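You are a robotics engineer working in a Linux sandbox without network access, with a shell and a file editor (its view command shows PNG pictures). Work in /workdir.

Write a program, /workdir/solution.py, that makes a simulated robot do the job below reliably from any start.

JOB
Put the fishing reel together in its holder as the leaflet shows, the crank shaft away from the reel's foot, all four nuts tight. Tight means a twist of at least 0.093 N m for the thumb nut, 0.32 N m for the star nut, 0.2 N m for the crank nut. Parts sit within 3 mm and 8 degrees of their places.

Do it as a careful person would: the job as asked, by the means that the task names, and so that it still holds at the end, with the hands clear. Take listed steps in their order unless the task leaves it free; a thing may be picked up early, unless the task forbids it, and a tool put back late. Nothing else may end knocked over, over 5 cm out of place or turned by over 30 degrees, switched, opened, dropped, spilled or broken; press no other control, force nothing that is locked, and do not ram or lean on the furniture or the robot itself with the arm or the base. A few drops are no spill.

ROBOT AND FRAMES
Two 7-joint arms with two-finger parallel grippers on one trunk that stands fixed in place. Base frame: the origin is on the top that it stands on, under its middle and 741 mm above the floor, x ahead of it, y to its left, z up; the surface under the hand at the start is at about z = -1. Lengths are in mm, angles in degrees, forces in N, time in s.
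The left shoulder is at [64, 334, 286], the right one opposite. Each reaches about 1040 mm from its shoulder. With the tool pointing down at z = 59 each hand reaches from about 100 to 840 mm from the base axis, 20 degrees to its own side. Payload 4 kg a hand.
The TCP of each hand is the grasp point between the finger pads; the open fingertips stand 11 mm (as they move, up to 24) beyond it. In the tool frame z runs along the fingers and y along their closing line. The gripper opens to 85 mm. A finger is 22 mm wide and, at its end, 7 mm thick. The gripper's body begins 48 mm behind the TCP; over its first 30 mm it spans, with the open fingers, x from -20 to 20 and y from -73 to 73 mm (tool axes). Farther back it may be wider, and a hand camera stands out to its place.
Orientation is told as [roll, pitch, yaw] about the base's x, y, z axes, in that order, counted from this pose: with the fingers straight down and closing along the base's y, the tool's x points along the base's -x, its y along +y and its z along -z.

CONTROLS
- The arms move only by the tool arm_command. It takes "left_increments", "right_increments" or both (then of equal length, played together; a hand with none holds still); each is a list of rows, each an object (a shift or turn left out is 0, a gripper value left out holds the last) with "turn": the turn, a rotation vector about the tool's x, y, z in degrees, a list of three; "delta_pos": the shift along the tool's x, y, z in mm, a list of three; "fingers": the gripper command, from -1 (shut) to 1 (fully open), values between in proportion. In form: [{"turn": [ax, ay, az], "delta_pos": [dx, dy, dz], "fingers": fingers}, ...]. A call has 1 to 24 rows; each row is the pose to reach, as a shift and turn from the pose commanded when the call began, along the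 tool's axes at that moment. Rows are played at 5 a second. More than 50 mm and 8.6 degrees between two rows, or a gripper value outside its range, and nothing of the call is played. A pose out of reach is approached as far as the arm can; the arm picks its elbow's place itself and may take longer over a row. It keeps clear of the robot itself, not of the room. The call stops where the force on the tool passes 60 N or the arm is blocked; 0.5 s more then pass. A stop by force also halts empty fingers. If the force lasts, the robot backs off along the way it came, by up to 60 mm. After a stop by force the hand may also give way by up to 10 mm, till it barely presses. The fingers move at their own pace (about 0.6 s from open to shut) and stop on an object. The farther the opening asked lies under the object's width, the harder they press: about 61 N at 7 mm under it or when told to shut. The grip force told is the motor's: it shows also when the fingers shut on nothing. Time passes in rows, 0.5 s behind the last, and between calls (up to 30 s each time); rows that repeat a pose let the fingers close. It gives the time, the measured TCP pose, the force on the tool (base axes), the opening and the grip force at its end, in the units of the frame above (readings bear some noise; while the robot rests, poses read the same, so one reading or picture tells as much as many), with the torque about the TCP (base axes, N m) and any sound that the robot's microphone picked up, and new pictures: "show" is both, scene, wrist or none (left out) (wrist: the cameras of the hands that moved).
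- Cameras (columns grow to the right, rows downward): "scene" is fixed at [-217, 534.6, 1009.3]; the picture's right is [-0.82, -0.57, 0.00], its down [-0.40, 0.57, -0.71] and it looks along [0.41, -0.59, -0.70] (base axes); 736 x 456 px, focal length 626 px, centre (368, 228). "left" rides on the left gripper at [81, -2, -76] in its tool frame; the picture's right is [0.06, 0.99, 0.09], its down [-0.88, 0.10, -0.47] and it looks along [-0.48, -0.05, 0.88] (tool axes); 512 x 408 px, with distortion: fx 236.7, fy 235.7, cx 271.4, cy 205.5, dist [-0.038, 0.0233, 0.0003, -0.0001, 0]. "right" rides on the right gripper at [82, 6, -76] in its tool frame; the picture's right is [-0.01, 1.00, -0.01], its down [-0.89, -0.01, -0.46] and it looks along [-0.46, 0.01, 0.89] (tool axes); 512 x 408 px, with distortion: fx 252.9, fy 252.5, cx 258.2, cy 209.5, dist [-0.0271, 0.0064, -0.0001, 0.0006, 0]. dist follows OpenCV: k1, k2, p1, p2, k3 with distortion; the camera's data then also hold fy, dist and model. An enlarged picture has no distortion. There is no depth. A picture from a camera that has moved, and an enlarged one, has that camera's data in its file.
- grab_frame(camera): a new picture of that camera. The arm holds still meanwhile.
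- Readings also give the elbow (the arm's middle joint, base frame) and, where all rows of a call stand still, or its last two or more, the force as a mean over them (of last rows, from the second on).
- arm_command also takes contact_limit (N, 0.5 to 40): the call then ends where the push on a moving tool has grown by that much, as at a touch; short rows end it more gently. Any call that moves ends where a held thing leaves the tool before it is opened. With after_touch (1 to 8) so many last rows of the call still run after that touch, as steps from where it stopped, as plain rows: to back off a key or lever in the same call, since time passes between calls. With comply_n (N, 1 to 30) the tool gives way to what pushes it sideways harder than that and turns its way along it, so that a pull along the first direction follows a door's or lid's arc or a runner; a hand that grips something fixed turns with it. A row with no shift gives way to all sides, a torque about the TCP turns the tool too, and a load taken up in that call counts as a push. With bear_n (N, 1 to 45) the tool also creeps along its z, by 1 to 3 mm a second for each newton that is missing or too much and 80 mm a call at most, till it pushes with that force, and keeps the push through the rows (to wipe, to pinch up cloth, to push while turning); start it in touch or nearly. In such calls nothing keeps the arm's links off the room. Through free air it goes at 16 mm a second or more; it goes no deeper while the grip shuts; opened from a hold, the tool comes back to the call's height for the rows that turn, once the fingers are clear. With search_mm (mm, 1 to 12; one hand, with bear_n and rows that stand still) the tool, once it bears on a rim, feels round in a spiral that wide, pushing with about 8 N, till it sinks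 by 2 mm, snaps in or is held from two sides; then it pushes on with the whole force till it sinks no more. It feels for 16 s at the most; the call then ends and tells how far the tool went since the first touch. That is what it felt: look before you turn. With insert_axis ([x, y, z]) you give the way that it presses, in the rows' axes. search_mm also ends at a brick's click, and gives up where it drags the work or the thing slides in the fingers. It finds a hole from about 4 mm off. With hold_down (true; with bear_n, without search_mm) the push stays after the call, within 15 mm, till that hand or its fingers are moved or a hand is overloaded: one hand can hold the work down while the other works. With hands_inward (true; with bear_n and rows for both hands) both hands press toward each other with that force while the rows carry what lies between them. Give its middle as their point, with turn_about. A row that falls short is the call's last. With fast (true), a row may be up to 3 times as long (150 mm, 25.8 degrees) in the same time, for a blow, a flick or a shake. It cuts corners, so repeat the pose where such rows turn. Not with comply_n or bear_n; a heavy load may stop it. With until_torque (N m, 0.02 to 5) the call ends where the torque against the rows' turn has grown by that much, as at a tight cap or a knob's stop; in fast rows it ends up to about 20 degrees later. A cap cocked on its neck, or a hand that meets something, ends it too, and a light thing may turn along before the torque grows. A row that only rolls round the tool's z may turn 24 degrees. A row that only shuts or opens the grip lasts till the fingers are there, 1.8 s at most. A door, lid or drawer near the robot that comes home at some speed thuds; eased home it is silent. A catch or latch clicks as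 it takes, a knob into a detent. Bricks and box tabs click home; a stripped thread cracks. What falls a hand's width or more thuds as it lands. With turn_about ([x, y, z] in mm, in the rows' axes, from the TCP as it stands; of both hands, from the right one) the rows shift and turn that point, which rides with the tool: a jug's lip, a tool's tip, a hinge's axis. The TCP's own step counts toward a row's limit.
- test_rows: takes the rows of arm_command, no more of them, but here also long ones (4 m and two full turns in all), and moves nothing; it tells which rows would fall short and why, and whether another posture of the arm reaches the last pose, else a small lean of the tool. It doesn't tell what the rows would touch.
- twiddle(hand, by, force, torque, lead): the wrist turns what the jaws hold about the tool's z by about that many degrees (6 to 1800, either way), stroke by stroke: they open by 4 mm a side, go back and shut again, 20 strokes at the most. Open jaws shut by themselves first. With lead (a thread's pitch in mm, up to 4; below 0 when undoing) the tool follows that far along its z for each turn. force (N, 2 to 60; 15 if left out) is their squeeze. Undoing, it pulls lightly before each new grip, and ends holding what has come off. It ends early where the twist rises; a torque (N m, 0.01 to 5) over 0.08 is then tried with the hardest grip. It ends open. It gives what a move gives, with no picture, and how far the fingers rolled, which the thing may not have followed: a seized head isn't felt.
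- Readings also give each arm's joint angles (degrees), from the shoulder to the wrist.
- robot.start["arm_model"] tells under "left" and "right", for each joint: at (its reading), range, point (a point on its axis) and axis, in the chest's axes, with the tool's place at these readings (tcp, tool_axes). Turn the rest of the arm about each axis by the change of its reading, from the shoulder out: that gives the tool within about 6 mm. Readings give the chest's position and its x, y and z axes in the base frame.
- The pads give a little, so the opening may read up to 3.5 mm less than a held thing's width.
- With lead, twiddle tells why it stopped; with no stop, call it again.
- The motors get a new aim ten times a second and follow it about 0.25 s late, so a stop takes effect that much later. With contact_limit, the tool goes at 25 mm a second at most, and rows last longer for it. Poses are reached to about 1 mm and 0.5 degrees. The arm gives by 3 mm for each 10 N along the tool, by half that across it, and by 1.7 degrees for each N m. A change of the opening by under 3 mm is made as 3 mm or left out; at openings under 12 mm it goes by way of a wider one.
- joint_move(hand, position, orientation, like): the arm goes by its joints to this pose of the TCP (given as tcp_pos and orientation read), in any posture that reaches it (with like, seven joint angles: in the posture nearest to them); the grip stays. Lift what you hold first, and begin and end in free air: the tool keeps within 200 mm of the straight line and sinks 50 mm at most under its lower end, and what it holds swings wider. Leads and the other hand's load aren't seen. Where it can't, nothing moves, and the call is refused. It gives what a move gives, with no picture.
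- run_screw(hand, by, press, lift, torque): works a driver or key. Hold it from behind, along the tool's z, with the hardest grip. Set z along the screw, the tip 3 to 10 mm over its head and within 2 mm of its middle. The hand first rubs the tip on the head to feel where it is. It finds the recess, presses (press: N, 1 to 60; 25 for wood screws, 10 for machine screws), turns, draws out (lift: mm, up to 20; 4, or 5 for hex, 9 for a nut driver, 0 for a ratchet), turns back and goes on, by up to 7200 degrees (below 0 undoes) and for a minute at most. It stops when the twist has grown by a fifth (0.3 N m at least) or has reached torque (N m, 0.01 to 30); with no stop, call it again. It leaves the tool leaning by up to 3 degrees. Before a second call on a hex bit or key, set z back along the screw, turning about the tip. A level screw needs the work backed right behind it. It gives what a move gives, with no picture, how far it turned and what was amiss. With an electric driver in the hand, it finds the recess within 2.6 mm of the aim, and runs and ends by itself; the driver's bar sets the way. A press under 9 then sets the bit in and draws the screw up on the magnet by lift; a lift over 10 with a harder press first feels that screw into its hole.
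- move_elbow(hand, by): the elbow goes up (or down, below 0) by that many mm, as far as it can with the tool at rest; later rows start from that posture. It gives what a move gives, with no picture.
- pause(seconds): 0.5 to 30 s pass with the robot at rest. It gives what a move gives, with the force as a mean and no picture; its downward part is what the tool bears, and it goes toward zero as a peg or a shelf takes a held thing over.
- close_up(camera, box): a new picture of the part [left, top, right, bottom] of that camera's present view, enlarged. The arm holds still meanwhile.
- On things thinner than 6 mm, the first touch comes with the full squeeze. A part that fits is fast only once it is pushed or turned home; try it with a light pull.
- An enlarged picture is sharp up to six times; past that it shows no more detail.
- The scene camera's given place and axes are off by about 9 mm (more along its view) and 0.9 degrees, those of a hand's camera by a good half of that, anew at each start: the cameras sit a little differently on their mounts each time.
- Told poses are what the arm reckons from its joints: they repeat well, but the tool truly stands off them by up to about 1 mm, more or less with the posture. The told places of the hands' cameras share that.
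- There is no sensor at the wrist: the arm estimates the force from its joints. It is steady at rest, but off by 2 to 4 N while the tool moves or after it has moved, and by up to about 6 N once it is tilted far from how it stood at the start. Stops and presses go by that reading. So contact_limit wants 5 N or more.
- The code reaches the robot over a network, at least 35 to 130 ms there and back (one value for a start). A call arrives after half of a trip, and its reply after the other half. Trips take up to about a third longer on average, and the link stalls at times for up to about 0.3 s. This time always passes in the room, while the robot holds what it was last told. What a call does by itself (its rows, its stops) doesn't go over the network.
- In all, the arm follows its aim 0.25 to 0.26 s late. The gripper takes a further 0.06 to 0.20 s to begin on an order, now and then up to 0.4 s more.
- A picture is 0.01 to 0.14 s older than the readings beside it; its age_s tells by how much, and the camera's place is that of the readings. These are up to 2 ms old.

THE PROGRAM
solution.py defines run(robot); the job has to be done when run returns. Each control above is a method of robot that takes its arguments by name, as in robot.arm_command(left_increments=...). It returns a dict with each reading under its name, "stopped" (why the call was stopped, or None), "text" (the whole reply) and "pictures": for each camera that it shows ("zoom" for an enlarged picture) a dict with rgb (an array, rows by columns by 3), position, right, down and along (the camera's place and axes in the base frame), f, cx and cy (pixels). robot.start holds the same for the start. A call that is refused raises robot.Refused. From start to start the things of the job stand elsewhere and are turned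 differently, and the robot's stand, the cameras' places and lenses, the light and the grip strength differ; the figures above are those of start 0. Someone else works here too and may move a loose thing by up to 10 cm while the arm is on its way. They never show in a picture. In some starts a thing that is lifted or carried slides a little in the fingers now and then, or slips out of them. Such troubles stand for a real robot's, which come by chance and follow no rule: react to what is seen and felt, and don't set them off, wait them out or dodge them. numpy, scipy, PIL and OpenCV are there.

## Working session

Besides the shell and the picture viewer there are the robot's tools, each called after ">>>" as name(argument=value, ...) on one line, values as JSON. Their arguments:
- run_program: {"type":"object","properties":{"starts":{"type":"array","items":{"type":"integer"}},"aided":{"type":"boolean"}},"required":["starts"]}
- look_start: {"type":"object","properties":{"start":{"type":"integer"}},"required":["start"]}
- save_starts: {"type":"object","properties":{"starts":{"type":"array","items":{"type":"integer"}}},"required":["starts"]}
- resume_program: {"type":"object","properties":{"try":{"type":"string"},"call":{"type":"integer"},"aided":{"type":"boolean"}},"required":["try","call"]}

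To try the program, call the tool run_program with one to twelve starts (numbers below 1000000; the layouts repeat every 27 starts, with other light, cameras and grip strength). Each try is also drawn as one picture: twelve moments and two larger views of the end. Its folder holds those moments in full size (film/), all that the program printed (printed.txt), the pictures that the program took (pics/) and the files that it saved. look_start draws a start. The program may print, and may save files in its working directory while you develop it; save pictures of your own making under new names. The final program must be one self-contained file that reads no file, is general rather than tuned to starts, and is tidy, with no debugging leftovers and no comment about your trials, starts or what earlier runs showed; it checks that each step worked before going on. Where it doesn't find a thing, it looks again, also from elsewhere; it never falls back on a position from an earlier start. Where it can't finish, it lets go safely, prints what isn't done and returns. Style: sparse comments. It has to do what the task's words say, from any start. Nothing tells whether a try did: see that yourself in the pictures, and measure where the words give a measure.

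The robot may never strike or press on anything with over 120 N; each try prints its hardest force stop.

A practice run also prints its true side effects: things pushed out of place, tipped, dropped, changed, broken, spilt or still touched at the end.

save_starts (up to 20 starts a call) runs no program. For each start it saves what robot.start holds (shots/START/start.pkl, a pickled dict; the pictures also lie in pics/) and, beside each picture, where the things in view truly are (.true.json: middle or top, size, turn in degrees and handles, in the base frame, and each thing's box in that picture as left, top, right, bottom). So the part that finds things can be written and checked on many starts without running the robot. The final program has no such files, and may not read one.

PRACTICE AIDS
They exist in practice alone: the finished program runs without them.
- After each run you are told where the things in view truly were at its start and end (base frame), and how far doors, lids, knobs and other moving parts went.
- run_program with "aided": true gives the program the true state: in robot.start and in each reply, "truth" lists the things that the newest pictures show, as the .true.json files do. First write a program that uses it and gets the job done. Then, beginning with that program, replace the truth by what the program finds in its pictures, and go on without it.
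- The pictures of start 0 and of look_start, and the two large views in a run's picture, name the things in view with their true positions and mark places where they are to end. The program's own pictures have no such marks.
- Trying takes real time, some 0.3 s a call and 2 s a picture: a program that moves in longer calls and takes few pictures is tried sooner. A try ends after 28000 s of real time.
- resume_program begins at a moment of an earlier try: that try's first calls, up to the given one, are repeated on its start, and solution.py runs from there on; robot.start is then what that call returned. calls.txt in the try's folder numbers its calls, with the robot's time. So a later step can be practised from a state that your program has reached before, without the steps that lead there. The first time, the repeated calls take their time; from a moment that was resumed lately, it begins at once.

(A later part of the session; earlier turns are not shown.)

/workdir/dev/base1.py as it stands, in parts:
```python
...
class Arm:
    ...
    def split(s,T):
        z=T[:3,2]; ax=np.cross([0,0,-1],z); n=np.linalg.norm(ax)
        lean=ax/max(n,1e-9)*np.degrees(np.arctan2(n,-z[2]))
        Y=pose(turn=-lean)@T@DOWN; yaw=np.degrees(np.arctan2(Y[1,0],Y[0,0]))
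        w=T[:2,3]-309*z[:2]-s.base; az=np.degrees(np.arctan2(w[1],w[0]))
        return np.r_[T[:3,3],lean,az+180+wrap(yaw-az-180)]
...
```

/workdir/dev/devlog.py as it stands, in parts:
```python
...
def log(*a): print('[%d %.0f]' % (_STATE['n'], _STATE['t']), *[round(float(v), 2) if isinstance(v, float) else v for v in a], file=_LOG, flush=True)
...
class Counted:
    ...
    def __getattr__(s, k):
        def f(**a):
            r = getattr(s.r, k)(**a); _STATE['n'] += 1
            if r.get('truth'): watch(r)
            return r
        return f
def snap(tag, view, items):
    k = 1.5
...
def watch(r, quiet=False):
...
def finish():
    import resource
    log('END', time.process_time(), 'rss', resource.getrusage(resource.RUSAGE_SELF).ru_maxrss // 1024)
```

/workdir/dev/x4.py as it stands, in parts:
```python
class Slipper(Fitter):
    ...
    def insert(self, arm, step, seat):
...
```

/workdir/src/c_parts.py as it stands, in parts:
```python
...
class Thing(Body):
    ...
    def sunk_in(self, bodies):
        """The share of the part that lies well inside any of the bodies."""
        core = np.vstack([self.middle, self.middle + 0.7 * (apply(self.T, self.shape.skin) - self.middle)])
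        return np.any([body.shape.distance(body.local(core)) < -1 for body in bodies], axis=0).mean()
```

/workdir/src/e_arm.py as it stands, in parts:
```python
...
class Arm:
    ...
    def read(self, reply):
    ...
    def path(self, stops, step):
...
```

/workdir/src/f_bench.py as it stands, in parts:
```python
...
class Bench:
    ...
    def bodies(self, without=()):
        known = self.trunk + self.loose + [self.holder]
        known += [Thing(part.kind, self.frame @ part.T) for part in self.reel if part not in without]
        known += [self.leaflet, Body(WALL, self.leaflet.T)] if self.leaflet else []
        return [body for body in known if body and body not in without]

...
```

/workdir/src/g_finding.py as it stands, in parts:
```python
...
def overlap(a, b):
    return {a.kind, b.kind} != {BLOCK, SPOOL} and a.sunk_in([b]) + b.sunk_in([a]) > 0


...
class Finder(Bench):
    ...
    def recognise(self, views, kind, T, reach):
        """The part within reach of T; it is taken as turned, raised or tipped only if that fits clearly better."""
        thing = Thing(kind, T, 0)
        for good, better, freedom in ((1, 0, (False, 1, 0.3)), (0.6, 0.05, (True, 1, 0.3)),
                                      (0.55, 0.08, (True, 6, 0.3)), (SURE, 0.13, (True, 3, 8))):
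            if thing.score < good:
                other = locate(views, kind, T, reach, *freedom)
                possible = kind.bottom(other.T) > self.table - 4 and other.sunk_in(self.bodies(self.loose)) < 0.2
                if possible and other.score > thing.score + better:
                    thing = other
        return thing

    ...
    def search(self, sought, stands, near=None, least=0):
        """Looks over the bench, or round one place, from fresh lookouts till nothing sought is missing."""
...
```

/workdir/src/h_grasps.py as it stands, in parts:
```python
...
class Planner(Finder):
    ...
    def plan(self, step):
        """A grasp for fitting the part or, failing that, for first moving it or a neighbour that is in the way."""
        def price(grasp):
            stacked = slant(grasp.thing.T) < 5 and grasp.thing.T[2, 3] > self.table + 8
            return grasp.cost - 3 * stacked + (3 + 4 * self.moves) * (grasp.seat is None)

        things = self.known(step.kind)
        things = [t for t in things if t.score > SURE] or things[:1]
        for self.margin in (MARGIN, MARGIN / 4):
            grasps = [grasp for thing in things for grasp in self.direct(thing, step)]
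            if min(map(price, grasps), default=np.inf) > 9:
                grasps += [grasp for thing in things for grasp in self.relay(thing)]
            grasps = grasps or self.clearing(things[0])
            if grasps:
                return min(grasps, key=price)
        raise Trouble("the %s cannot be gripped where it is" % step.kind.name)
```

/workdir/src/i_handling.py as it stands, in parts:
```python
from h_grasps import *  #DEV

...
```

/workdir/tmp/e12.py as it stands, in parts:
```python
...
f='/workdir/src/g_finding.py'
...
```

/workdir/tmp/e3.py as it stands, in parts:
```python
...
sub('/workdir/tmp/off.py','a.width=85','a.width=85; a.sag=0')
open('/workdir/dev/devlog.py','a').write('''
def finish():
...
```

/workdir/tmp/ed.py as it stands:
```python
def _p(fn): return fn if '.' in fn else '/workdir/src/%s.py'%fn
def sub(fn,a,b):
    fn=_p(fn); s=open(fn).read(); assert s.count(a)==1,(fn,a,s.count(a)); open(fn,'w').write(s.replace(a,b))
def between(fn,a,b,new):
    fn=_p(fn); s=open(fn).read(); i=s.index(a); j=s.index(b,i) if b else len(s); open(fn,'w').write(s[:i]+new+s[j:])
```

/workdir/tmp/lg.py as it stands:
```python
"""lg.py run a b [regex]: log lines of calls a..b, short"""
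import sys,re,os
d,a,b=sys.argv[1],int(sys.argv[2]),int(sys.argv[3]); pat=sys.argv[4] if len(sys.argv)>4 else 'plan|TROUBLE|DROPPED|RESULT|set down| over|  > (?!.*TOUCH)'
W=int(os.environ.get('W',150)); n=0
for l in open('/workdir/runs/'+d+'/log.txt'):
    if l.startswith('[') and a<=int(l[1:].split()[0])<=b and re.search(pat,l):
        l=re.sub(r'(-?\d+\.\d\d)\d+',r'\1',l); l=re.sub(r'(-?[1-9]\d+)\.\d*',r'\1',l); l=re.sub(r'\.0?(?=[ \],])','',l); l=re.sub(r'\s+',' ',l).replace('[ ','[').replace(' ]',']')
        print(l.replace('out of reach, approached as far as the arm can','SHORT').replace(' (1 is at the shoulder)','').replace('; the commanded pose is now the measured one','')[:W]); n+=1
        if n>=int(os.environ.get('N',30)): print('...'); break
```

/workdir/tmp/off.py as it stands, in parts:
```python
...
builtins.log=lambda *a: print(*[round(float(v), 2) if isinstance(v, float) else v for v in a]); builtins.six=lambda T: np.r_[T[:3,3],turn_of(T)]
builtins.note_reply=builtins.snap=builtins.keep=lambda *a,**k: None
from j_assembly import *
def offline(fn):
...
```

```bash
cd /workdir; python3 - <<'E'
import sys; sys.path.insert(0,'tmp')
from ed import *
sub('dev/devlog.py',"""            if r.get('truth'): watch(r)
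            return r
""","""            if r.get('truth'): watch(r)
            if _STATE['t'] > CAP: raise Capped()
            return r
""")
open('dev/devlog.py','a').write('''
CAP = 3000
class Capped(BaseException): pass
_run = run
def run(robot):
    try: _run(robot)
    except Capped: print('CAPPED'); finish()
''')
E
cat dev/x4.py; cat dev/resume.py; cd tmp; python3 lg.py 026_start33 160 172; python3 lg.py 026_start61 165 172; cat t43.py
```

```text
class Slipper(Fitter):
    done = set()
    def insert(self, arm, step, seat):
        rng = self.rng
        if id(step) not in self.done and rng.uniform() < CHANCE.get(step.kind.name, .3):
            self.done.add(id(step))
            goal = self.frame @ up(self.reel_top + 14) @ seat @ inv(arm.load.T)
            way = unit((goal - arm.aim)[:3, 3] * FLAT); d = rng.uniform(50, 150) + step.kind.radius / 2
            T = pose(-d * way) @ goal
            if arm.strain(T) < .97:
                self.send(arm, T)
                arm.play([pose(way * k * 15) @ T for k in (1, 2, 3)], step.width + 15)
                self.robot.pause(seconds=1); self.robot.grab_frame(camera=arm.name)
                log('DROPPED', step.kind.name, [(apply(inv(self.frame), t['centre']).round().tolist(), t['tilt']) for t in _STATE['truth'] if t['name'] == _NAMES.get(step.kind.name, step.kind.name)], apply(inv(self.frame), T[:3, 3] + 30 * way))
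                raise Trouble('let slip')
        self.done.add(id(step))
        Fitter.insert(self, arm, step, seat)
    def survey(self):
        Fitter.survey(self); self.rng = np.random.default_rng(int(abs(self.frame[0, 3] * 1000)))

def run(robot):
    robot = Counted(robot); todo = list(STEPS); b = Slipper(robot, [BLOCK] + [s.kind for s in STEPS])
    try: b.survey(); b.assemble(todo)
    except Trouble as e: print('Stopped', e, len(todo)); log('STOPPED', e)
    b.stand_back(); finish()
CHANCE = {'thumb nut': .5}

def revive(robot, fn):
    s = pickle.load(open(fn, 'rb'))
    kinds = {k.name: k for k in globals().values() if isinstance(k, Kind)}
    def rich(o):
        if isinstance(o, list): return [rich(v) for v in o]
        if isinstance(o, dict) and o.get('_') == 'thing': return Thing(kinds[o['name']], o['T'])
        if isinstance(o, dict) and o.get('_') == 'body':
            sh = Shape(); vars(sh).update(o['shape']); return Body(sh, o['T'])
        return o
    todo = STEPS[len(STEPS) - s['left']:]
    robot.start.setdefault('chest position', np.array([0, 0, s['arms'][0]['shoulder'][2]]))
    robot.start['arm_model'] = {n: {'point': [d['shoulder'] - robot.start['chest position']]} for n, d in zip(('left', 'right'), s['arms'])}
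    b = Fitter(robot, [BLOCK] + [t.kind for t in todo])
    for a, d in zip(b.arms, s['arms']): a.correction, a.grey, a.mount = d['correction'], d['grey'], d['mount']
    for k in 'frame table holder leaflet reel loose cartons'.split(): setattr(b, k, rich(s[k]))
    for t, q in zip(b.loose, s['scores']): t.score = q
    b.cruise = 80
    return b, todo
from rv import *
rng=np.random.default_rng(0); res={}
for d in sys.argv[1:]:
    r=Run(d)
    for p in r.picks():
        if 'over' not in p or p['slant']>3: continue
        k=p['kind']; v=p['hover']; b=r.at(v.n)
        others=[t for t in b.bodies() if not(isinstance(t,Thing) and t.kind is k and norm(t.middle-p['middle'])<15)]
        v.screens=[Body(finger_shape(max(p['opening'],45)),v.tool)]+others
        b.look=lambda *a: v
        T=pose(p['middle']-k.middle+rng.normal(size=3)*[2,2,.3]); t0=time.time()
        t,_=b.examine(None,k,T,14)
        e=t.middle-p['middle']; res.setdefault(k.name,[]).append((t.score,norm(e),slant(t.T),time.time()-t0))
        if norm(e)>2.5 or t.score<.4 or slant(t.T)>3: print(d,v.n,k.name,round(t.score,2),e,round(slant(t.T)),'tilt',p['tilt'])
for k,v in res.items(): v=np.array(v); print(k,len(v),'score min/mean',v[:,0].min().round(2),v[:,0].mean().round(2),'err',v[:,1].mean().round(2),'t',v[:,3].max().round(2))
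```

```bash
cd /workdir/tmp; cat lg.py; grep -n "suspect gear cover" ../runs/026_start33/log.txt | head -5; grep -n "suspect gear cover" ../runs/026_start61/log.txt | head -5; grep -n "stand" ../runs/026_start33/log.txt | head -6;  grep -n "stand" ../runs/026_start61/log.txt | head -6; grep "surveyed" ../runs/02[3-6]*/log.txt | cut -c1-900
```

```text
"""lg.py run a b [regex]: log lines of calls a..b, short"""
import sys,re,os
d,a,b=sys.argv[1],int(sys.argv[2]),int(sys.argv[3]); pat=sys.argv[4] if len(sys.argv)>4 else 'plan|TROUBLE|DROPPED|RESULT|set down| over|  > (?!.*TOUCH)'
W=int(os.environ.get('W',150)); n=0
for l in open('/workdir/runs/'+d+'/log.txt'):
    if l.startswith('[') and a<=int(l[1:].split()[0])<=b and re.search(pat,l):
        l=re.sub(r'(-?\d+\.\d\d)\d+',r'\1',l); l=re.sub(r'(-?[1-9]\d+)\.\d*',r'\1',l); l=re.sub(r'\.0?(?=[ \],])','',l); l=re.sub(r'\s+',' ',l).replace('[ ','[').replace(' ]',']')
        print(l.replace('out of reach, approached as far as the arm can','SHORT').replace(' (1 is at the shoulder)','').replace('; the commanded pose is now the measured one','')[:W]); n+=1
        if n>=int(os.environ.get('N',30)): print('...'); break
60:[167 213]     suspect gear cover 0 0.553909 0.45 [ 351.25 -213.56   28.39]
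61:[169 213]     suspect gear cover 0 0.4189881 0.42 [ 240.36 -260.63   23.32]
49:[138 190]   stand left [ -60.    500.    365.72    0.     -0.      0.   -100.  ] 136 ['spool', 'block', 'crank', 'bridge plate', 'gear cover', 'star nut', 'large gear', 'drag collar', 'crank nut', 'thumb nut', 'small gear', 'pillar', 'block']
74:[184 213]   stand right [  0.   220.   365.72  -0.     0.     0.    50.  ] 103 ['crank', 'large gear', 'thumb nut']
82:[205 248]   stand left [-20.   360.   365.72  -0.    -0.     0.   100.  ] 121 []
106:[254 313]   stand left [-60.   500.   365.72  -0.    -0.     0.   100.  ] 40 ['pillar']
156:[347 436]   stand left [-80.   500.   365.72   0.     0.    -0.   -50.  ] 40 ['pillar']
291:[548 714]   stand right [ 60.   360.   365.72  -0.     0.     0.    50.  ] 41 ['bridge plate']
50:[141 191]   stand left [-60.   500.   360.44  -0.     0.     0.    50.  ] 136 ['spool', 'block', 'crank', 'bridge plate', 'gear cover', 'star nut', 'large gear', 'drag collar', 'crank nut', 'thumb nut', 'small gear', 'pillar', 'block']
75:[182 213]   stand right [-80.   220.   360.44   0.     0.    -0.   -50.  ] 105 ['crank', 'small gear']
81:[202 243]   stand left [-60.   360.   360.44  -0.    -0.     0.   100.  ] 119 []
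105:[250 304]   stand left [-80.   500.   360.44   0.     0.    -0.   -50.  ] 41 ['pillar']
483:[771 1089]   stand left [-80.   500.   360.44  -0.    -0.     0.   100.  ] 38 ['drag collar']
487:[787 1097]   stand left [-80.   360.   360.44  -0.    -0.     0.   100.  ] 39 ['drag collar']
../runs/023_start0/log.txt:[252 260] surveyed [ 316.19 -261.12   14.67   -0.09   -0.03  -90.04] ('spool', 0.63, [485.0, -168.0, 33.0]) ('block', 0.52, [426.0, -18.0, 12.0]) ('crank', 0.58, [181.0, -285.0, 14.0]) ('bridge plate', 0.75, [162.0, 59.0, 31.0]) ('gear cover', 0.68, [196.0, -418.0, 12.0]) ('star nut', 0.54, [346.0, -466.0, 5.0]) ('drag collar', 0.47, [426.0, -181.0, 9.0]) ('crank nut', 0.56, [419.0, -511.0, 7.0]) ('thumb nut', 0.58, [310.0, -130.0, 6.0]) ('thumb nut', 0.63, [256.0, -152.0, 6.0]) ('pillar', 0.66, [162.0, -71.0, 19.0]) ('pillar', 0.54, [416.0, -141.0, 19.0]) ('pillar', 0.53, [236.0, -310.0, 20.0]) ('small gear', 0.52, [389.0, -410.0, 5.0]) ('large gear', 0.67, [459.0, -371.0, 4.0])
../runs/023_start19/log.txt:[204 236] surveyed [ 320.15  102.22   13.72   -0.16   -0.07 -136.64] ('spool', 0.65, [524.0, 83.0, 32.0]) ('block', 0.66, [589.0, 194.0, 14.0]) ('crank', 0.55, [211.0, -26.0, 13.0]) ('bridge plate', 0.75, [500.0, 367.0, 29.0]) ('gear cover', 0.7, [62.0, 188.0, 10.0]) ('star nut', 0.56, [265.0, 260.0, 4.0]) ('drag collar', 0.62, [180.0, -142.0, 8.0]) ('thumb nut', 0.69, [348.0, 385.0, 5.0]) ('thumb nut', 0.5, [433.0, -12.0, 5.0]) ('small gear', 0.66, [407.0, 186.0, 4.0]) ('pillar', 0.6, [434.0, 50.0, 18.0]) ('pillar', 0.61, [329.0, 345.0, 18.0]) ('pillar', 0.57, [361.0, -75.0, 18.0]) ('large gear', 0.52, [292.0, -238.0, 2.0]) ('crank nut', 0.55, [188.0, 75.0, 7.0])
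../runs/023_start2/log.txt:[210 248] surveyed [284.66  -9.9    6.9    0.08  -0.01 -51.5 ] ('spool', 0.61, [317.0, 252.0, 25.0]) ('block', 0.56, [181.0, 212.0, 6.0]) ('crank', 0.6, [375.0, 141.0, 6.0]) ('gear cover', 0.62, [422.0, -121.0, 4.0]) ('star nut', 0.48, [598.0, -181.0, -3.0]) ('large gear', 0.63, [203.0, 89.0, -4.0]) ('drag collar', 0.5, [280.0, -236.0, 1.0]) ('thumb nut', 0.58, [476.0, -272.0, -2.0]) ('thumb nut', 0.51, [500.0, -29.0, -2.0]) ('small gear', 0.59, [173.0, 321.0, -3.0]) ('pillar', 0.64, [350.0, 86.0, 11.0]) ('pillar', 0.69, [139.0, 90.0, 11.0]) ('pillar', 0.64, [169.0, -145.0, 11.0]) ('bridge plate', 0.78, [-55.0, 169.0, 22.0]) ('crank nut', 0.53, [102.0, 91.0, 0.0])
../runs/023_start23/log.txt:[208 216] surveyed [ 318.28   70.32    6.9    -0.11   -0.17 -133.82] ('spool', 0.67, [433.0, -5.0, 26.0]) ('block', 0.67, [573.0, 175.0, 6.0]) ('crank', 0.54, [191.0, -166.0, 6.0]) ('bridge plate', 0.76, [532.0, 416.0, 22.0]) ('gear cover', 0.74, [65.0, 143.0, 4.0]) ('star nut', 0.56, [406.0, 128.0, -3.0]) ('large gear', 0.59, [214.0, 178.0, -4.0]) ('drag collar', 0.58, [206.0, 266.0, 1.0]) ('thumb nut', 0.63, [377.0, 264.0, -2.0]) ('thumb nut', 0.49, [221.0, -13.0, -2.0]) ('small gear', 0.61, [343.0, 329.0, -3.0]) ('pillar', 0.64, [301.0, 235.0, 11.0]) ('pillar', 0.61, [249.0, 200.0, -3.0]) ('crank nut', 0.47, [608.0, 57.0, -0.0]) ('pillar', 0.56, [456.0, -67.0, 11.0])
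../runs/023_start24/log.txt:[208 238] surveyed [319.37 171.92  11.1   -0.05  -0.03 -93.14] ('block', 0.67, [404.0, 415.0, 11.0]) ('crank', 0.59, [495.0, -67.0, 10.0]) ('bridge plate', 0.75, [200.0, 462.0, 27.0]) ('gear cover', 0.63, [267.0, -89.0, 8.0]) ('large gear', 0.55, [384.0, -187.0, -0.0]) ('drag collar', 0.56, [454.0, 197.0, 5.0]) ('crank nut', 0.45, [298.0, 18.0, 4.0]) ('thumb nut', 0.58, [456.0, 95.0, 2.0]) ('thumb nut', 0.61, [202.0, 276.0, 2.0]) ('small gear', 0.65, [144.0, -12.0, 1.0]) ('pillar', 0.68, [483.0, 470.0, 15.0]) ('pillar', 0.48, [293.0, 240.0, 31.0]) ('pillar', 0.67, [267.0, 296.0, 15.0]) ('spool', 0.64, [37.0, 239.0, 28.0]) ('star nut', 0.59, [506.0, 389.0, 2.0])
../runs/023_start7/log.txt:[223 251] surveyed [ 239.26 -262.5     6.42    0.04   -0.04  -94.78] ('spool', 0.67, [125.0, -192.0, 25.0]) ('block', 0.63, [362.0, -84.0, 5.0]) ('bridge plate', 0.78, [148.0, -30.0, 22.0]) ('gear cover', 0.62, [199.0, -515.0, 3.0]) ('star nut', 0.55, [428.0, -255.0, -3.0]) ('large gear', 0.6, [264.0, 22.0, -5.0]) ('drag collar', 0.64, [260.0, -440.0, 0.0]) ('crank nut', 0.55, [137.0, -426.0, -1.0]) ('thumb nut', 0.5, [247.0, -395.0, -3.0]) ('small gear', 0.43, [148.0, -321.0, -4.0]) ('pillar', 0.65, [79.0, -250.0, 11.0]) ('pillar', 0.65, [377.0, -234.0, 11.0]) ('pillar', 0.71, [358.0, -368.0, 11.0]) ('crank', 0.62, [432.0, -511.0, 5.0]) ('thumb nut', 0.61, [197.0, -413.0, -3.0])
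../runs/025_start10/log.txt:[225 254] surveyed [ 376.54 -273.53   15.23   -0.09   -0.16  -86.35] ('spool', 0.63, [194.0, -147.0, 33.0]) ('block', 0.64, [414.0, -69.0, 15.0]) ('crank', 0.54, [540.0, -515.0, 15.0]) ('bridge plate', 0.76, [210.0, 22.0, 30.0]) ('gear cover', 0.58, [481.0, -402.0, 12.0]) ('star nut', 0.55, [307.0, -421.0, 5.0]) ('large gear', 0.46, [532.0, -312.0, 4.0]) ('crank nut', 0.45, [518.0, -192.0, 8.0]) ('thumb nut', 0.56, [353.0, -132.0, 6.0]) ('thumb nut', 0.67, [250.0, -198.0, 6.0]) ('small gear', 0.53, [399.0, -543.0, 5.0]) ('pillar', 0.69, [549.0, -352.0, 19.0]) ('pillar', 0.47, [372.0, -342.0, 35.0]) ('pillar', 0.64, [483.0, -94.0, 19.0]) ('drag collar', 0.56, [352.0, -657.0, 10.0])
../runs/025_start13/log.txt:[197 210] surveyed [360.27 -59.52   9.83  -0.14  -0.06 -88.72] ('spool', 0.66, [492.0, -164.0, 28.0]) ('block', 0.62, [476.0, 171.0, 9.0]) ('crank', 0.56, [374.0, -414.0, 9.0]) ('bridge plate', 0.76, [326.0, 235.0, 25.0]) ('gear cover', 0.71, [191.0, -148.0, 7.0]) ('star nut', 0.56, [376.0, -267.0, 0.0]) ('large gear', 0.61, [223.0, -73.0, -1.0]) ('drag collar', 0.63, [116.0, 2.0, 3.0]) ('thumb nut', 0.56, [360.0, -182.0, 1.0]) ('thumb nut', 0.58, [263.0, 124.0, 1.0]) ('small gear', 0.62, [514.0, 250.0, 10.0]) ('pillar', 0.65, [391.0, -128.0, 30.0]) ('pillar', 0.67, [470.0, 284.0, 14.0]) ('pillar', 0.67, [414.0, 277.0, 14.0]) ('crank nut', 0.57, [89.0, -253.0, 3.0])
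../runs/025_start15/log.txt:[281 287] surveyed [ 297.14 -332.55   13.34   -0.06   -0.12  -90.49] ('block', 0.64, [382.0, -99.0, 14.0]) ('crank', 0.54, [375.0, -684.0, 12.0]) ('bridge plate', 0.77, [266.0, -7.0, 29.0]) ('gear cover', 0.63, [158.0, -629.0, 10.0]) ('star nut', 0.57, [208.0, -220.0, 4.0]) ('large gear', 0.58, [85.0, -21.0, 2.0]) ('drag collar', 0.51, [312.0, -202.0, 7.0]) ('crank nut', 0.46, [441.0, -251.0, 6.0]) ('thumb nut', 0.62, [469.0, -230.0, 4.0]) ('small gear', 0.56, [248.0, -463.0, 3.0]) ('pillar', 0.68, [159.0, -152.0, 17.0]) ('pillar', 0.65, [191.0, -269.0, 17.0]) ('pillar', 0.52, [463.0, -320.0, 18.0]) ('spool', 0.68, [498.0, -59.0, 31.0])
../runs/025_start25/log.txt:[279 281] surveyed [319.83 -99.16  10.5    0.08  -0.22 -49.42] ('spool', 0.67, [180.0, 41.0, 28.0]) ('block', 0.63, [215.0, 141.0, 10.0]) ('bridge plate', 0.72, [98.0, -143.0, 25.0]) ('gear cover', 0.6, [481.0, -367.0, 8.0]) ('large gear', 0.61, [401.0, 46.0, -1.0]) ('drag collar', 0.51, [461.0, -169.0, 5.0]) ('crank nut', 0.62, [567.0, -312.0, 3.0]) ('thumb nut', 0.6, [308.0, -226.0, 1.0]) ('thumb nut', 0.59, [380.0, -300.0, 1.0]) ('pillar', 0.62, [282.0, -202.0, 14.0]) ('pillar', 0.58, [490.0, -72.0, 14.0]) ('crank', 0.6, [564.0, -110.0, 10.0]) ('star nut', 0.58, [320.0, 147.0, 1.0]) ('pillar', 0.64, [367.0, 102.0, 25.0])
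../runs/025_start34/log.txt:[217 268] surveyed [ 238.64 -260.87    6.63   -0.08    0.06  -95.11] ('spool', 0.64, [123.0, -193.0, 25.0]) ('block', 0.69, [363.0, -85.0, 7.0]) ('bridge plate', 0.74, [147.0, -31.0, 23.0]) ('star nut', 0.59, [429.0, -255.0, -3.0]) ('large gear', 0.69, [263.0, 22.0, -5.0]) ('drag collar', 0.61, [260.0, -441.0, 0.0]) ('crank nut', 0.48, [138.0, -427.0, -1.0]) ('thumb nut', 0.65, [247.0, -396.0, -2.0]) ('thumb nut', 0.55, [198.0, -414.0, -2.0]) ('pillar', 0.62, [78.0, -251.0, 11.0]) ('pillar', 0.62, [378.0, -235.0, 11.0]) ('pillar', 0.63, [359.0, -368.0, 11.0]) ('crank', 0.58, [433.0, -513.0, 6.0]) ('gear cover', 0.6, [199.0, -515.0, 4.0]) ('small gear', 0.66, [148.0, -321.0, -3.0])
../runs/025_start6/log.txt:[224 238] surveyed [ 350.91 -215.18   11.83   -0.05    0.02  -91.1 ] ('spool', 0.7, [486.0, -359.0, 31.0]) ('block', 0.48, [371.0, 11.0, 9.0]) ('crank', 0.57, [197.0, -360.0, 12.0]) ('bridge plate', 0.45, [317.0, 107.0, 44.0]) ('gear cover', 0.71, [178.0, -559.0, 10.0]) ('star nut', 0.56, [410.0, -361.0, 2.0]) ('large gear', 0.52, [430.0, -564.0, 1.0]) ('drag collar', 0.6, [262.0, -13.0, 6.0]) ('thumb nut', 0.67, [341.0, -112.0, 3.0]) ('thumb nut', 0.53, [359.0, -372.0, 3.0]) ('small gear', 0.61, [341.0, -541.0, 2.0]) ('pillar', 0.7, [180.0, -224.0, 16.0]) ('pillar', 0.68, [482.0, 120.0, 16.0]) ('pillar', 0.66, [210.0, -50.0, 16.0]) ('crank nut', 0.64, [519.0, -222.0, 5.0])
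../runs/025_start7/log.txt:[242 257] surveyed [ 239.4  -262.4     6.44    0.06   -0.04  -94.85] ('spool', 0.59, [124.0, -194.0, 24.0]) ('block', 0.69, [364.0, -85.0, 6.0]) ('bridge plate', 0.7, [148.0, -31.0, 22.0]) ('star nut', 0.57, [429.0, -256.0, -4.0]) ('large gear', 0.58, [264.0, 21.0, -5.0]) ('crank nut', 0.49, [138.0, -427.0, -1.0]) ('thumb nut', 0.56, [199.0, -414.0, -3.0]) ('thumb nut', 0.47, [248.0, -396.0, -2.0]) ('small gear', 0.54, [148.0, -322.0, -4.0]) ('pillar', 0.61, [79.0, -252.0, 11.0]) ('pillar', 0.68, [378.0, -235.0, 11.0]) ('pillar', 0.64, [359.0, -369.0, 11.0]) ('gear cover', 0.63, [198.0, -514.0, 4.0]) ('drag collar', 0.64, [260.0, -440.0, 0.0]) ('crank', 0.61, [432.0, -512.0, 6.0])
../runs/025_start8/log.txt:[217 261] surveyed [ 430.36  190.82   10.23    0.02   -0.07 -128.88] ('spool', 0.65, [569.0, 180.0, 29.0]) ('block', 0.63, [652.0, 291.0, 9.0]) ('crank', 0.58, [430.0, -128.0, 10.0]) ('gear cover', 0.62, [283.0, -36.0, 7.0]) ('star nut', 0.61, [433.0, -3.0, 1.0]) ('large gear', 0.64, [380.0, 350.0, -1.0]) ('drag collar', 0.62, [276.0, 95.0, 4.0]) ('crank nut', 0.44, [325.0, 70.0, 3.0]) ('thumb nut', 0.56, [269.0, 248.0, 1.0]) ('thumb nut', 0.62, [465.0, -42.0, 1.0]) ('small gear', 0.62, [541.0, 316.0, 0.0]) ('pillar', 0.55, [452.0, 42.0, 14.0]) ('pillar', 0.65, [599.0, 98.0, 14.0]) ('pillar', 0.44, [560.0, -33.0, 16.0]) ('bridge plate', 0.77, [579.0, 457.0, 26.0])
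../runs/026_start33/log.txt:[223 268] surveyed [ 350.65 -214.25   11.72    0.06   -0.07  -91.28] ('spool', 0.65, [488.0, -359.0, 29.0]) ('block', 0.67, [376.0, 7.0, 12.0]) ('bridge plate', 0.77, [312.0, 123.0, 27.0]) ('gear cover', 0.45, [351.0, -214.0, 28.0]) ('star nut', 0.59, [411.0, -360.0, 2.0]) ('drag collar', 0.56, [264.0, -13.0, 6.0]) ('crank nut', 0.57, [522.0, -221.0, 5.0]) ('thumb nut', 0.51, [343.0, -112.0, 3.0]) ('small gear', 0.49, [343.0, -539.0, 2.0]) ('pillar', 0.61, [183.0, -223.0, 16.0]) ('pillar', 0.56, [212.0, -49.0, 16.0]) ('pillar', 0.66, [484.0, 121.0, 16.0]) ('crank', 0.58, [198.0, -359.0, 11.0]) ('large gear', 0.42, [430.0, -564.0, 0.0]) ('thumb nut', 0.43, [360.0, -371.0, 3.0])
../runs/026_start35/log.txt:[215 246] surveyed [ 430.74  189.24    9.99   -0.15   -0.23 -129.1 ] ('spool', 0.63, [569.0, 178.0, 28.0]) ('block', 0.65, [652.0, 289.0, 8.0]) ('crank', 0.57, [429.0, -129.0, 10.0]) ('gear cover', 0.65, [282.0, -37.0, 7.0]) ('star nut', 0.6, [432.0, -4.0, 0.0]) ('large gear', 0.45, [380.0, 349.0, -1.0]) ('drag collar', 0.65, [276.0, 94.0, 4.0]) ('crank nut', 0.52, [324.0, 70.0, 3.0]) ('thumb nut', 0.53, [269.0, 247.0, 1.0]) ('thumb nut', 0.55, [464.0, -43.0, 1.0]) ('small gear', 0.6, [541.0, 313.0, 0.0]) ('pillar', 0.66, [598.0, 96.0, 14.0]) ('pillar', 0.61, [451.0, 40.0, 14.0]) ('pillar', 0.43, [523.0, -80.0, 15.0]) ('bridge plate', 0.73, [579.0, 455.0, 25.0])
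../runs/026_start37/log.txt:[207 240] surveyed [ 375.8  -272.01   15.29   -0.06   -0.12  -86.3 ] ('spool', 0.62, [194.0, -146.0, 33.0]) ('block', 0.64, [414.0, -68.0, 15.0]) ('crank', 0.55, [540.0, -514.0, 15.0]) ('bridge plate', 0.74, [211.0, 23.0, 30.0]) ('gear cover', 0.6, [481.0, -401.0, 13.0]) ('star nut', 0.56, [307.0, -420.0, 5.0]) ('large gear', 0.47, [533.0, -312.0, 4.0]) ('crank nut', 0.45, [518.0, -191.0, 9.0]) ('thumb nut', 0.62, [251.0, -197.0, 6.0]) ('thumb nut', 0.54, [353.0, -131.0, 6.0]) ('small gear', 0.6, [399.0, -542.0, 5.0]) ('pillar', 0.56, [484.0, -93.0, 19.0]) ('pillar', 0.7, [549.0, -352.0, 19.0]) ('pillar', 0.47, [372.0, -341.0, 35.0]) ('drag collar', 0.56, [353.0, -656.0, 9.0])
../runs/026_start39/log.txt:[211 251] surveyed [372.37 224.1    6.29  -0.12  -0.18 -93.76] ('spool', 0.63, [337.0, 426.0, 24.0]) ('block', 0.67, [458.0, 439.0, 5.0]) ('bridge plate', 0.74, [201.0, 522.0, 21.0]) ('star nut', 0.57, [222.0, 237.0, -4.0]) ('large gear', 0.53, [516.0, 237.0, -5.0]) ('drag collar', 0.55, [521.0, 422.0, 0.0]) ('crank nut', 0.56, [206.0, 174.0, -1.0]) ('thumb nut', 0.67, [155.0, 384.0, -3.0]) ('pillar', 0.7, [515.0, 546.0, 10.0]) ('pillar', 0.66, [467.0, 292.0, 10.0]) ('pillar', 0.63, [409.0, 94.0, 10.0]) ('crank', 0.57, [372.0, -154.0, 7.0]) ('gear cover', 0.65, [191.0, -106.0, 4.0]) ('thumb nut', 0.53, [475.0, 113.0, -3.0]) ('small gear', 0.59, [299.0, -60.0, -4.0])
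../runs/026_start40/log.txt:[203 223] surveyed [361.17 -57.53  10.24   0.15   0.02 -88.42] ('spool', 0.66, [493.0, -161.0, 28.0]) ('block', 0.59, [476.0, 173.0, 11.0]) ('bridge plate', 0.75, [326.0, 237.0, 26.0]) ('gear cover', 0.71, [193.0, -147.0, 7.0]) ('star nut', 0.58, [378.0, -265.0, 0.0]) ('large gear', 0.66, [225.0, -71.0, -1.0]) ('drag collar', 0.59, [118.0, 3.0, 4.0]) ('thumb nut', 0.64, [264.0, 126.0, 1.0]) ('thumb nut', 0.51, [362.0, -180.0, 1.0]) ('small gear', 0.65, [514.0, 260.0, 0.0]) ('pillar', 0.64, [393.0, -125.0, 30.0]) ('pillar', 0.73, [470.0, 287.0, 14.0]) ('pillar', 0.68, [414.0, 280.0, 14.0]) ('crank', 0.53, [377.0, -411.0, 9.0]) ('crank nut', 0.53, [93.0, -252.0, 3.0])
../runs/026_start42/log.txt:[284 266] surveyed [ 297.78 -332.45   13.36    0.05   -0.18  -90.67] ('spool', 0.61, [498.0, -58.0, 32.0]) ('block', 0.6, [385.0, -98.0, 13.0]) ('bridge plate', 0.75, [268.0, -6.0, 29.0]) ('gear cover', 0.69, [158.0, -629.0, 9.0]) ('star nut', 0.54, [210.0, -220.0, 4.0]) ('drag collar', 0.59, [314.0, -202.0, 7.0]) ('crank nut', 0.51, [443.0, -251.0, 6.0]) ('thumb nut', 0.58, [471.0, -229.0, 4.0]) ('small gear', 0.57, [250.0, -462.0, 3.0]) ('pillar', 0.61, [193.0, -269.0, 18.0]) ('pillar', 0.49, [459.0, -319.0, 18.0]) ('pillar', 0.65, [161.0, -152.0, 17.0]) ('large gear', 0.56, [86.0, -21.0, 2.0]) ('crank', 0.58, [376.0, -684.0, 12.0])
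../runs/026_start61/log.txt:[218 259] surveyed [ 239.27 -261.71    6.44    0.04   -0.09  -94.65] ('spool', 0.64, [124.0, -192.0, 24.0]) ('block', 0.7, [364.0, -84.0, 6.0]) ('bridge plate', 0.74, [147.0, -30.0, 22.0]) ('gear cover', 0.42, [240.0, -261.0, 23.0]) ('star nut', 0.62, [429.0, -255.0, -3.0]) ('large gear', 0.71, [264.0, 22.0, -5.0]) ('drag collar', 0.61, [260.0, -440.0, 0.0]) ('crank nut', 0.49, [138.0, -425.0, -1.0]) ('thumb nut', 0.55, [247.0, -395.0, -3.0]) ('thumb nut', 0.53, [199.0, -413.0, -3.0]) ('pillar', 0.57, [378.0, -234.0, 11.0]) ('pillar', 0.63, [79.0, -251.0, 10.0]) ('pillar', 0.65, [359.0, -368.0, 11.0]) ('crank', 0.6, [433.0, -511.0, 5.0]) ('small gear', 0.61, [146.0, -320.0, -3.0])
../runs/026_start63/log.txt:[196 216] surveyed [351.53 -44.66   8.07  -0.16   0.04 -84.97] ('spool', 0.65, [449.0, -204.0, 27.0]) ('block', 0.63, [417.0, 161.0, 8.0]) ('crank', 0.55, [256.0, -172.0, 7.0]) ('bridge plate', 0.76, [380.0, 344.0, 23.0]) ('gear cover', 0.6, [390.0, -369.0, 6.0]) ('star nut', 0.56, [458.0, 8.0, -2.0]) ('large gear', 0.51, [118.0, -237.0, -3.0]) ('drag collar', 0.53, [193.0, -106.0, 2.0]) ('crank nut', 0.47, [342.0, 95.0, 1.0]) ('thumb nut', 0.53, [524.0, 54.0, -1.0]) ('thumb nut', 0.63, [259.0, 92.0, -1.0]) ('small gear', 0.56, [217.0, 197.0, -2.0]) ('pillar', 0.58, [481.0, 55.0, 12.0]) ('pillar', 0.63, [442.0, -90.0, 12.0]) ('pillar', 0.63, [488.0, 238.0, 12.0])
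```

```bash
cd /workdir/tmp; cat > t62.py <<'E'
from rv import *
for d in sorted(glob.glob('/workdir/runs/02[0-6]_start*')):
    st=sorted(glob.glob(d+'/state_*.pkl'),key=lambda f:int(f.split('_')[-1][:-4]))
    if not st: continue
    try: b=offline(st[0])
    except Exception as e: print(d[-12:],'err',e); continue
    out=[(t.kind.name,round(t.score,2),round(float(t.sunk_in(b.bodies(b.loose))),2)) for t in b.loose if t.sunk_in(b.bodies(b.loose))>0]
    ov=[(a.kind.name,c.kind.name) for i,a in enumerate(b.loose) for c in b.loose[:i] if overlap(a,c)]
    if out or ov: print(d[-12:],out,ov)
E
python3 t62.py; python3 t43.py 023_start0 023_start24 026_start37 026_start63
```

```text
s/023_start0 [('pillar', 0.53, 0.04)] []
s/025_start8 [('pillar', 0.44, 0.48)] []
/026_start33 [('gear cover', 0.45, 0.22)] []
/026_start35 [('pillar', 0.43, 0.48)] []
/026_start61 [('gear cover', 0.42, 0.18)] []Traceback (most recent call last):
  File "/workdir/tmp/t43.py", line 12, in <module>
    t,_=b.examine(None,k,T,14)
        ~~~~~~~~~^^^^^^^^^^^^^
  File "/workdir/src/g_finding.py", line 291, in examine
    return self.recognise([view], kind, T, reach), view
           ~~~~~~~~~~~~~~^^^^^^^^^^^^^^^^^^^^^^^^
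  File "/workdir/src/g_finding.py", line 283, in recognise
    other = locate(views, kind, T, reach, *freedom)
  File "/workdir/src/g_finding.py", line 82, in locate
    if thing.score > LIKELY: log('    twin', kind.name, slant(thing.T), thing.score, evidence(views, turned) / evidence(views, thing), truly(kind, thing.T))  #LOG
                                                                                                                                       ^^^^^
NameError: name 'truly' is not defined
```

```bash
cd /workdir/tmp; python3 - <<'E'
from ed import *
sub('g_finding',"self.bodies(self.loose)) < 0.2","self.bodies(self.loose)) < 0.1")
sub('h_grasps',"""                return min(grasps, key=price)
        raise""","""                return min(grasps, key=price)
        for thing in things:
            thing.certain = False
        raise""")
sub('off.py',"builtins.note_reply=","builtins.truly=lambda *a:''; builtins.note_reply=")
E
python3 t43.py 023_start0 023_start24 026_start37 026_start63 | grep -v twin; cat tw.py | head -70
```

```text
023_start0 1106 crank nut 0.48 [ 2.39 -1.21  0.76] 0 tilt 0.0
023_start24 1061 crank nut 0.48 [-2.26 -0.63 -1.13] 0 tilt 0.0
026_start63 772 thumb nut 0.44 [-3.82  2.31 -0.28] 0 tilt 0.0
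pillar 12 score min/mean 0.62 0.67 err 1.19 t 0.03
spool 5 score min/mean 0.62 0.65 err 1.05 t 0.07
bridge plate 5 score min/mean 0.67 0.73 err 1.28 t 0.33
small gear 5 score min/mean 0.55 0.64 err 0.91 t 0.06
large gear 5 score min/mean 0.58 0.68 err 1.1 t 0.06
drag collar 4 score min/mean 0.55 0.58 err 0.98 t 0.04
gear cover 5 score min/mean 0.61 0.65 err 1.01 t 0.39
thumb nut 14 score min/mean 0.44 0.56 err 1.39 t 0.05
star nut 8 score min/mean 0.59 0.62 err 0.98 t 0.2
crank 7 score min/mean 0.56 0.58 err 1.21 t 0.13
crank nut 5 score min/mean 0.44 0.5 err 1.58 t 0.14
"""kinematic mock of whole runs from the truth files"""
from off import *
import json,glob,re
import i_handling,j_assembly,e_arm
np.set_printoptions(precision=1,suppress=True,linewidth=200)
EV=[]
builtins.log=lambda *a: EV.append(' '.join(str(round(float(v),1) if isinstance(v,float) else v) for v in a))
builtins.truly=lambda *a:''; builtins.checkpoint=lambda *a:None
i_handling.likeness=lambda *a:.6
i_handling.print=j_assembly.print=lambda *a:None
def truth(n):
    out=[]
    for f in sorted(glob.glob('/workdir/shots/%d/pics/*.true.json'%n)):
        t=json.load(open(f)); t=t['things'] if isinstance(t,dict) else t
        for x in t:
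            if 'centre' in x and not any(x['name']==y['name'] and x['centre']==y['centre'] for y in out): out.append(x)
    return out
def put(a,T):
    a.T=a.aim=T; a.joints=a.posture(T); w=a.wrist(T); l=np.radians(a.joints[1]); a.elbow=a.shoulder+UPPER_ARM*(np.sin(l)*unit(w*FLAT)+np.cos(l)*Z); a.stopped=None; a.force=0*Z
def play(a,poses,width=None,step=48,**o):
    if width is not None: a.width=width or a.bench.current.hold.width
    if poses: put(a,poses[-1])
    return True
Arm.play=play; Arm.reach=lambda a,T,j: put(a,T) or True
class Mock(Fitter):
    def look(s,*a): return 1
    def examine(s,arm,kind,T,*a): return Thing(kind,T,.6),1
    def pinpoint(s,t,v): return t.T
    def measure_load(s,a): pass
    def measure_reel(s,a): pass
    def recheck(s,*a): return True
    def pick(s,g,v): s.current=g; Fitter.pick(s,g,v)
    def find(s,kind,near=None):
        if near is not None and len(s.known(kind))<s.wanted.count(kind): s.loose.append(Thing(kind,pose((*near[:2],s.table))@kind.resting(rx(22*(kind is SPOOL))),.6))
        return s.known(kind)
    def insert(s,arm,step,seat):
        s.send(arm,s.frame@up(s.reel_top+14)@seat@inv(arm.load.T)); put(arm,s.frame@up(step.seat)@seat@inv(arm.load.T))
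        if step.twist:
            c=arm.coordinates(arm.aim); P=[arm.placed([*c[:6],y]) for y in range(-STROKE,STROKE+11,10)]
            g=gaps(arm.balls(P,step.opening),s.obstacles(s.reel)+s.other(arm).links()).min()
            if g<10 or arm.strain(P[12])>.9: log('SCREW gap',g,gaps(arm.balls(P,step.opening),s.other(arm).links()),s.other(arm).coordinates(s.other(arm).T)[:2])
    def secure(s,arm,step,seat):
        s.release(arm,step.opening); arm.rise(max(s.reel_top,step.seat+step.kind.height)+16+tip(arm.width)-(inv(s.frame)@arm.aim)[2,3]); arm.grip(60)
        return Thing(step.kind,up(step.home)@seat),True
def world(n):
    fs=[f for f in glob.glob('/workdir/runs/0[2-9]*_start*/') if int(f.split('start')[1][:-1])%27==n and glob.glob(f+'state_*')]
    if fs:
        b=offline(min(glob.glob(sorted(fs)[-1]+'state_*'),key=lambda f:int(f.split('_')[-1][:-4]))); b.__class__=Mock
        for a in b.arms: a.bench=b; put(a,a.T)
        if len(b.todo)==14: return b
    if not any(t['name']=='reel frame' for t in truth(n)): return None
    b=offline('/workdir/runs/022_start7/state_257.pkl'); b.__class__=Mock; b.loose=[]; b.cartons=[]; b.holder=b.leaflet=None; tr=truth(n)
    for t in tr:
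        k=kind_of(t); T=true_pose(t)
        if t['name']=='reel frame': b.frame=T; b.table=T[2,3]-16
    for t in tr:
        k=kind_of(t); T=true_pose(t)
        if 'holder' in t['name']: b.holder=Thing(HOLDER,pose((*t['centre'][:2],b.table+16))@rz(t['yaw']))
        elif k is LEAFLET: b.leaflet=Thing(k,T)
        elif 'carton' in t['name']: x,y,_=np.array(t['size'])/2; b.cartons.append(Body(Shape().box(-x,x,-y,y,0,305),pose((*t['centre'][:2],b.table))@rz(t['yaw']))) if not t['tilt'] else 0
        elif k and k is not FRAME:
            if t['tilt']>15: T=pose((*t['centre'][:2],b.table))@rz(t['yaw'])@k.resting(rx(t['tilt']))
            elif abs(T[2,3]-b.table)<2: T[2,3]=b.table
            b.loose.append(Thing(k,T,.6))
    b.holder=b.holder or Thing(HOLDER,b.frame)
    b.leaflet=b.leaflet or Thing(LEAFLET,b.frame@pose((0,330,-16)))
    if b.leaflet.local(b.frame[:3,3])[1]>0: b.leaflet.T=b.leaflet.T@rz(180)
    for a in b.arms: a.bench=b; put(a,a.placed([a.side*40,300,370,0,0,0,0]))
    b.todo=list(STEPS); b.wanted=[BLOCK]+[t.kind for t in STEPS]
    return b
```

```bash
cd /workdir/tmp; cat > t63.py <<'E'
import glob,re,sys
for d in sorted(glob.glob('/workdir/runs/%s_start*'%(sys.argv[1] if sys.argv[1:] else '02[0-9]'))):
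    cur=None; res={}
    try: L=open(d+'/log.txt').read().split('\n')
    except: continue
    for l in L:
        m=re.search(r'STEP (\d+) (.*)',l)
        if m: cur=m[1]+m[2]
        m=re.search(r'RETRY (\S+)',l)
        if m: res.setdefault(cur,[]).append(round(float(m[1]),1))
    print(d.split('/')[-1],res)
E
python3 t63.py; (timeout 550 python3 tw.py 6 7 8 12 13 15 > o1.txt 2>&1 &  timeout 550 python3 tw.py 18 20 21 22 25 26 > o2.txt 2>&1; wait); cut -c1-220 o1.txt o2.txt
```

```text
020_start1 {}
020_start11 {}
020_start16 {}
020_start17 {}
020_start3 {}
020_start4 {}
021_start3 {}
022_start1 {'4bridge plate': [21.3]}
022_start14 {}
022_start3 {'13crank nut': [4.5, 4.3, 5.4, 4.5, 5.1, 4.8, 4.7, 6.4, 3.3, 4.6, 4.2]}
022_start4 {}
022_start5 {}
022_start7 {}
023_start0 {}
023_start15 {}
023_start19 {}
023_start2 {}
023_start23 {'4bridge plate': [20.7]}
023_start24 {}
023_start25 {}
023_start7 {'3spool': [6.1, 6.3, 6.0, 5.8, 5.7, 6.0, 6.0, 5.7, 5.7, 5.8, 6.0, 6.2]}
024_start3 {}
025_start10 {}
025_start13 {}
025_start15 {}
025_start25 {}
025_start34 {}
025_start6 {}
025_start7 {}
025_start8 {}
026_start33 {'4bridge plate': [21.3]}
026_start35 {}
026_start37 {'4bridge plate': [22.2]}
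026_start39 {}
026_start40 {}
026_start42 {'4bridge plate': [21.3, 21.0, 21.9], '11star nut': [22.6, 22.4, 22.5, 22.5, 22.2, 22.6, 22.9, 22.7, 22.6, 22.8, 22.9, 22.9, 22.6, 22.9, 23.0, 22.6, 22.8, 23.2, 22.9], '12crank': [17.4, 17.3, 17.5, 17.3, 17.1, 17.6, 17.5, 17.1, 17.5, 17.6, 17.4, 17.4, 17.8, 17.5, 17.7, 17.5, 17.5, 17.8, 17.9, 17.4, 17.6, 17.8, 17.9, 17.7, 17.3, 17.5, 17.4, 17.4, 17.0, 17.4, 17.2, 17.2], '13crank nut': [2.2, 2.0, 2.2]}
026_start61 {'4bridge plate': [21.2]}
026_start63 {}
6 FAIL the gear cover cannot be gripped where it is 54 s; made up [] relays [] ['TROUBLE the gear cover cannot be gripped where it is', 'TROUBLE the gear cover cannot be gripped where it is', 'TROUBLE the gear cover cann
7 FAIL the gear cover cannot be gripped where it is 62 s; made up [] relays ['r pillar t-11.9 l0 c10.1', 'l pillar t-22.0 l0 c15.1', 'l small gear t-19.0 l0 c32.8', 'r drag collar t-12.0 l0 c10.8'] ['tight route left 0.6
8 ok 12 s; made up [] relays ['r pillar t27.1 l0 c18.8', 'l large gear t-12.1 l0 c8.7'] []
12 ok 16 s; made up [] relays ['l bridge plate t-11.9 l0 c10.0', 'r thumb nut t-12.0 l0 c11.7'] []
13 ok 13 s; made up [] relays ['l drag collar t-22.0 l0 c10.4', 'l crank nut t-14.6 l0 c12.9'] []
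15 ok 20 s; made up ['thumb nut'] relays ['r small gear t-12.0 l0 c10.2', 'r large gear t-33.0 l0 c12.7', 'r thumb nut t-22.0 l0 c12.1'] ['SCREW gap 38.4 [38.4 60.  60.  60. ] [-90. 365.]']
18 ok 17 s; made up ['large gear'] relays ['r large gear t12.0 l0 c10.3', 'r thumb nut t12.0 l0 c9.6', 'r crank nut t-12.0 l0 c9.9'] []
20 ok 6 s; made up ['drag collar'] relays [] []
21 ok 7 s; made up [] relays ['l thumb nut t-12.0 l0 c9.6'] []
25 ok 6 s; made up ['small gear'] relays [] []
```

```bash
cd /workdir/tmp; python3 st.py 026_start42 | cut -c1-330; grep -n "STEP" ../runs/026_start42/log.txt | cut -c1-50 | tr '\n' ';'; ls ../runs/026_start42 | head -50 | tr '\n' ' '
```

```text
026_start42 1 pillar@326 297s: R0 R0 DROP(-8,205,-10;90)(-39,1,41;0)(-63,-105,5;0)^^^^^ study(.41>.39 0=0) L0>0 R0
2 pillar@583 159s: L0 DROP(-6,205,-10;90)(-64,25,21;0)(40,0,41;0)^ study(.65>.65 0=0) L0
3 spool@704 987s: R1 DROP(-528,-174,14;90)^^^^^^^^^^ study(.48>.53 89=90) L90>89c54 !on_its_way^ study(.52>.52 90=90) L90>90c57 !on_its_way^^ study(.48>.52 89=90) L90>89c61 !on_its_way^ study(.52>.51 90=90) L90>90c65 !on_its_way^^ study(.5>.51 89=90) L90>89c70^ study(.51>.48 89=90) L90>0^ study(.56>.63 0=0) R0 slip !on_its_way^ 
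4 bridge plate@1414 74s: R0 retry21.33 retry20.97 retry21.9
5 small gear@1483 135s: R0>0 R0 DROP(169,58,-9;180)^ study(.55>.6 0=180) R0
8 gear cover@1717 142s: R0 slip !on_its_way^ study(.61>.58 0=0) R0
9 thumb nut@1818 522s: R0 DROP(-16,159,-8;0)(-40,117,-8;180)^ study(.52>.57 0=180) study(.45>.55 0=0) R0
10 thumb nut@2174 277s: R0 DROP(-38,0,89;0)(-8,137,-8;0)^ study(.46>.06 0x)^ study(.48>.51 0=0) R0
11 star nut@2353 441s: L0 retry22.55 retry22.41 retry22.5 retry22.47 retry22.2 retry22.64 retry22.86 retry22.67 retry22.56 retry22.76 retry22.9 retry22.89 !not_go_on L0 retry22.56 retry22.9 retry23.02 retry22.64 retry22.8 retry23.18 retry22.9
12 crank@2711 1896s: R0 !crank_has_moved^ study(.51>.56 0=0) R0 DROP(153,-6,-9;91)^ study(.46>.3 98=91)^^^^^^^^^^^^^^^ study(.55>.44 91=91) R91>91c27^^^ study(.49>.24 99=91)^^^^^^^^^^^^^^^^^^^^ study(.35>.23 100=91)^^^^^^ !crank_was_found^^^^^^ study(.37>.29 98=91)^^^^^^ R99>0 R0 retry17.45 retry17.28 retry17.5 retry17.3 retry17
13 crank nut@4863 992s: R0 retry2.2 retry2.0 retry2.21 UNSEEN^ study(.45>.29 0x)^^ study(.46>.05 0x)^ study(.48>.15 124x)^ study(.49>.05 90x) !in_its_place^^^ study(.45>.24 0=120)^^^^ study(.49>.02 180x) !nut_was_found^ study(.44>.2 0=120)^ study(.5>.02 179x) !nut_was_found^ study(.48>.05 0x)^^^^^^ study(.41>.21 0=120) !nut_was_
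94:[284 266] STEP 0 pillar;122:[326 322] STEP 1 pillar;170:[488 478] STEP 1 pillar;235:[583 619] STEP 2 pillar;275:[657 716] STEP 2 pillar;308:[704 778] STEP 3 spool;385:[1015 1133] STEP 3 spool;631:[1381 1713] STEP 3 spool;658:[1414 1765] STEP 4 bridge plate;711:[1483 1839] STEP 5 small gear;750:[1560 1934] STEP 5 small gear;775:[1593 1974] STEP 6 large gear;842:[1677 2093] STEP 7 drag collar;870:[1717 2154] STEP 8 gear cover;906:[1782 2242] STEP 8 gear cover;932:[1818 2296] STEP 9 thumb nut;963:[1886 2376] STEP 9 thumb nut;1131:[2174 2818] STEP 10 thumb nut;1167:[2256 2918] STEP 10 thumb nut;1217:[2353 3095] STEP 11 star nut;1362:[2522 3271] STEP 11 star nut;1498:[2711 3536] STEP 12 crank;1593:[3104 3888] STEP 12 crank;1732:[3802 4481] STEP 12 crank;1934:[4260 4916] STEP 12 crank;2065:[4399 5057] STEP 12 crank;2216:[4863 5432] STEP 13 crank nut;2372:[5128 5821] STEP 13 crank nut;2447:[5315 5999] STEP 13 crank nut;2488:[5388 6107] STEP 13 crank nut;2561:[5572 6286] STEP 13 crank nut;calls.txt film film.png log.txt pics printed.txt snaps solution.py state_1015.pkl state_1381.pkl state_1414.pkl state_1483.pkl state_1560.pkl state_1593.pkl state_1677.pkl state_1717.pkl state_1782.pkl state_1818.pkl state_1886.pkl state_2174.pkl state_2256.pkl state_2353.pkl state_2522.pkl state_2711.pkl state_284.pkl state_3104.pkl state_326.pkl state_3802.pkl state_4260.pkl state_4399.pkl state_4863.pkl state_488.pkl state_5128.pkl state_5315.pkl state_5388.pkl state_5572.pkl state_583.pkl state_657.pkl state_704.pkl 
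```

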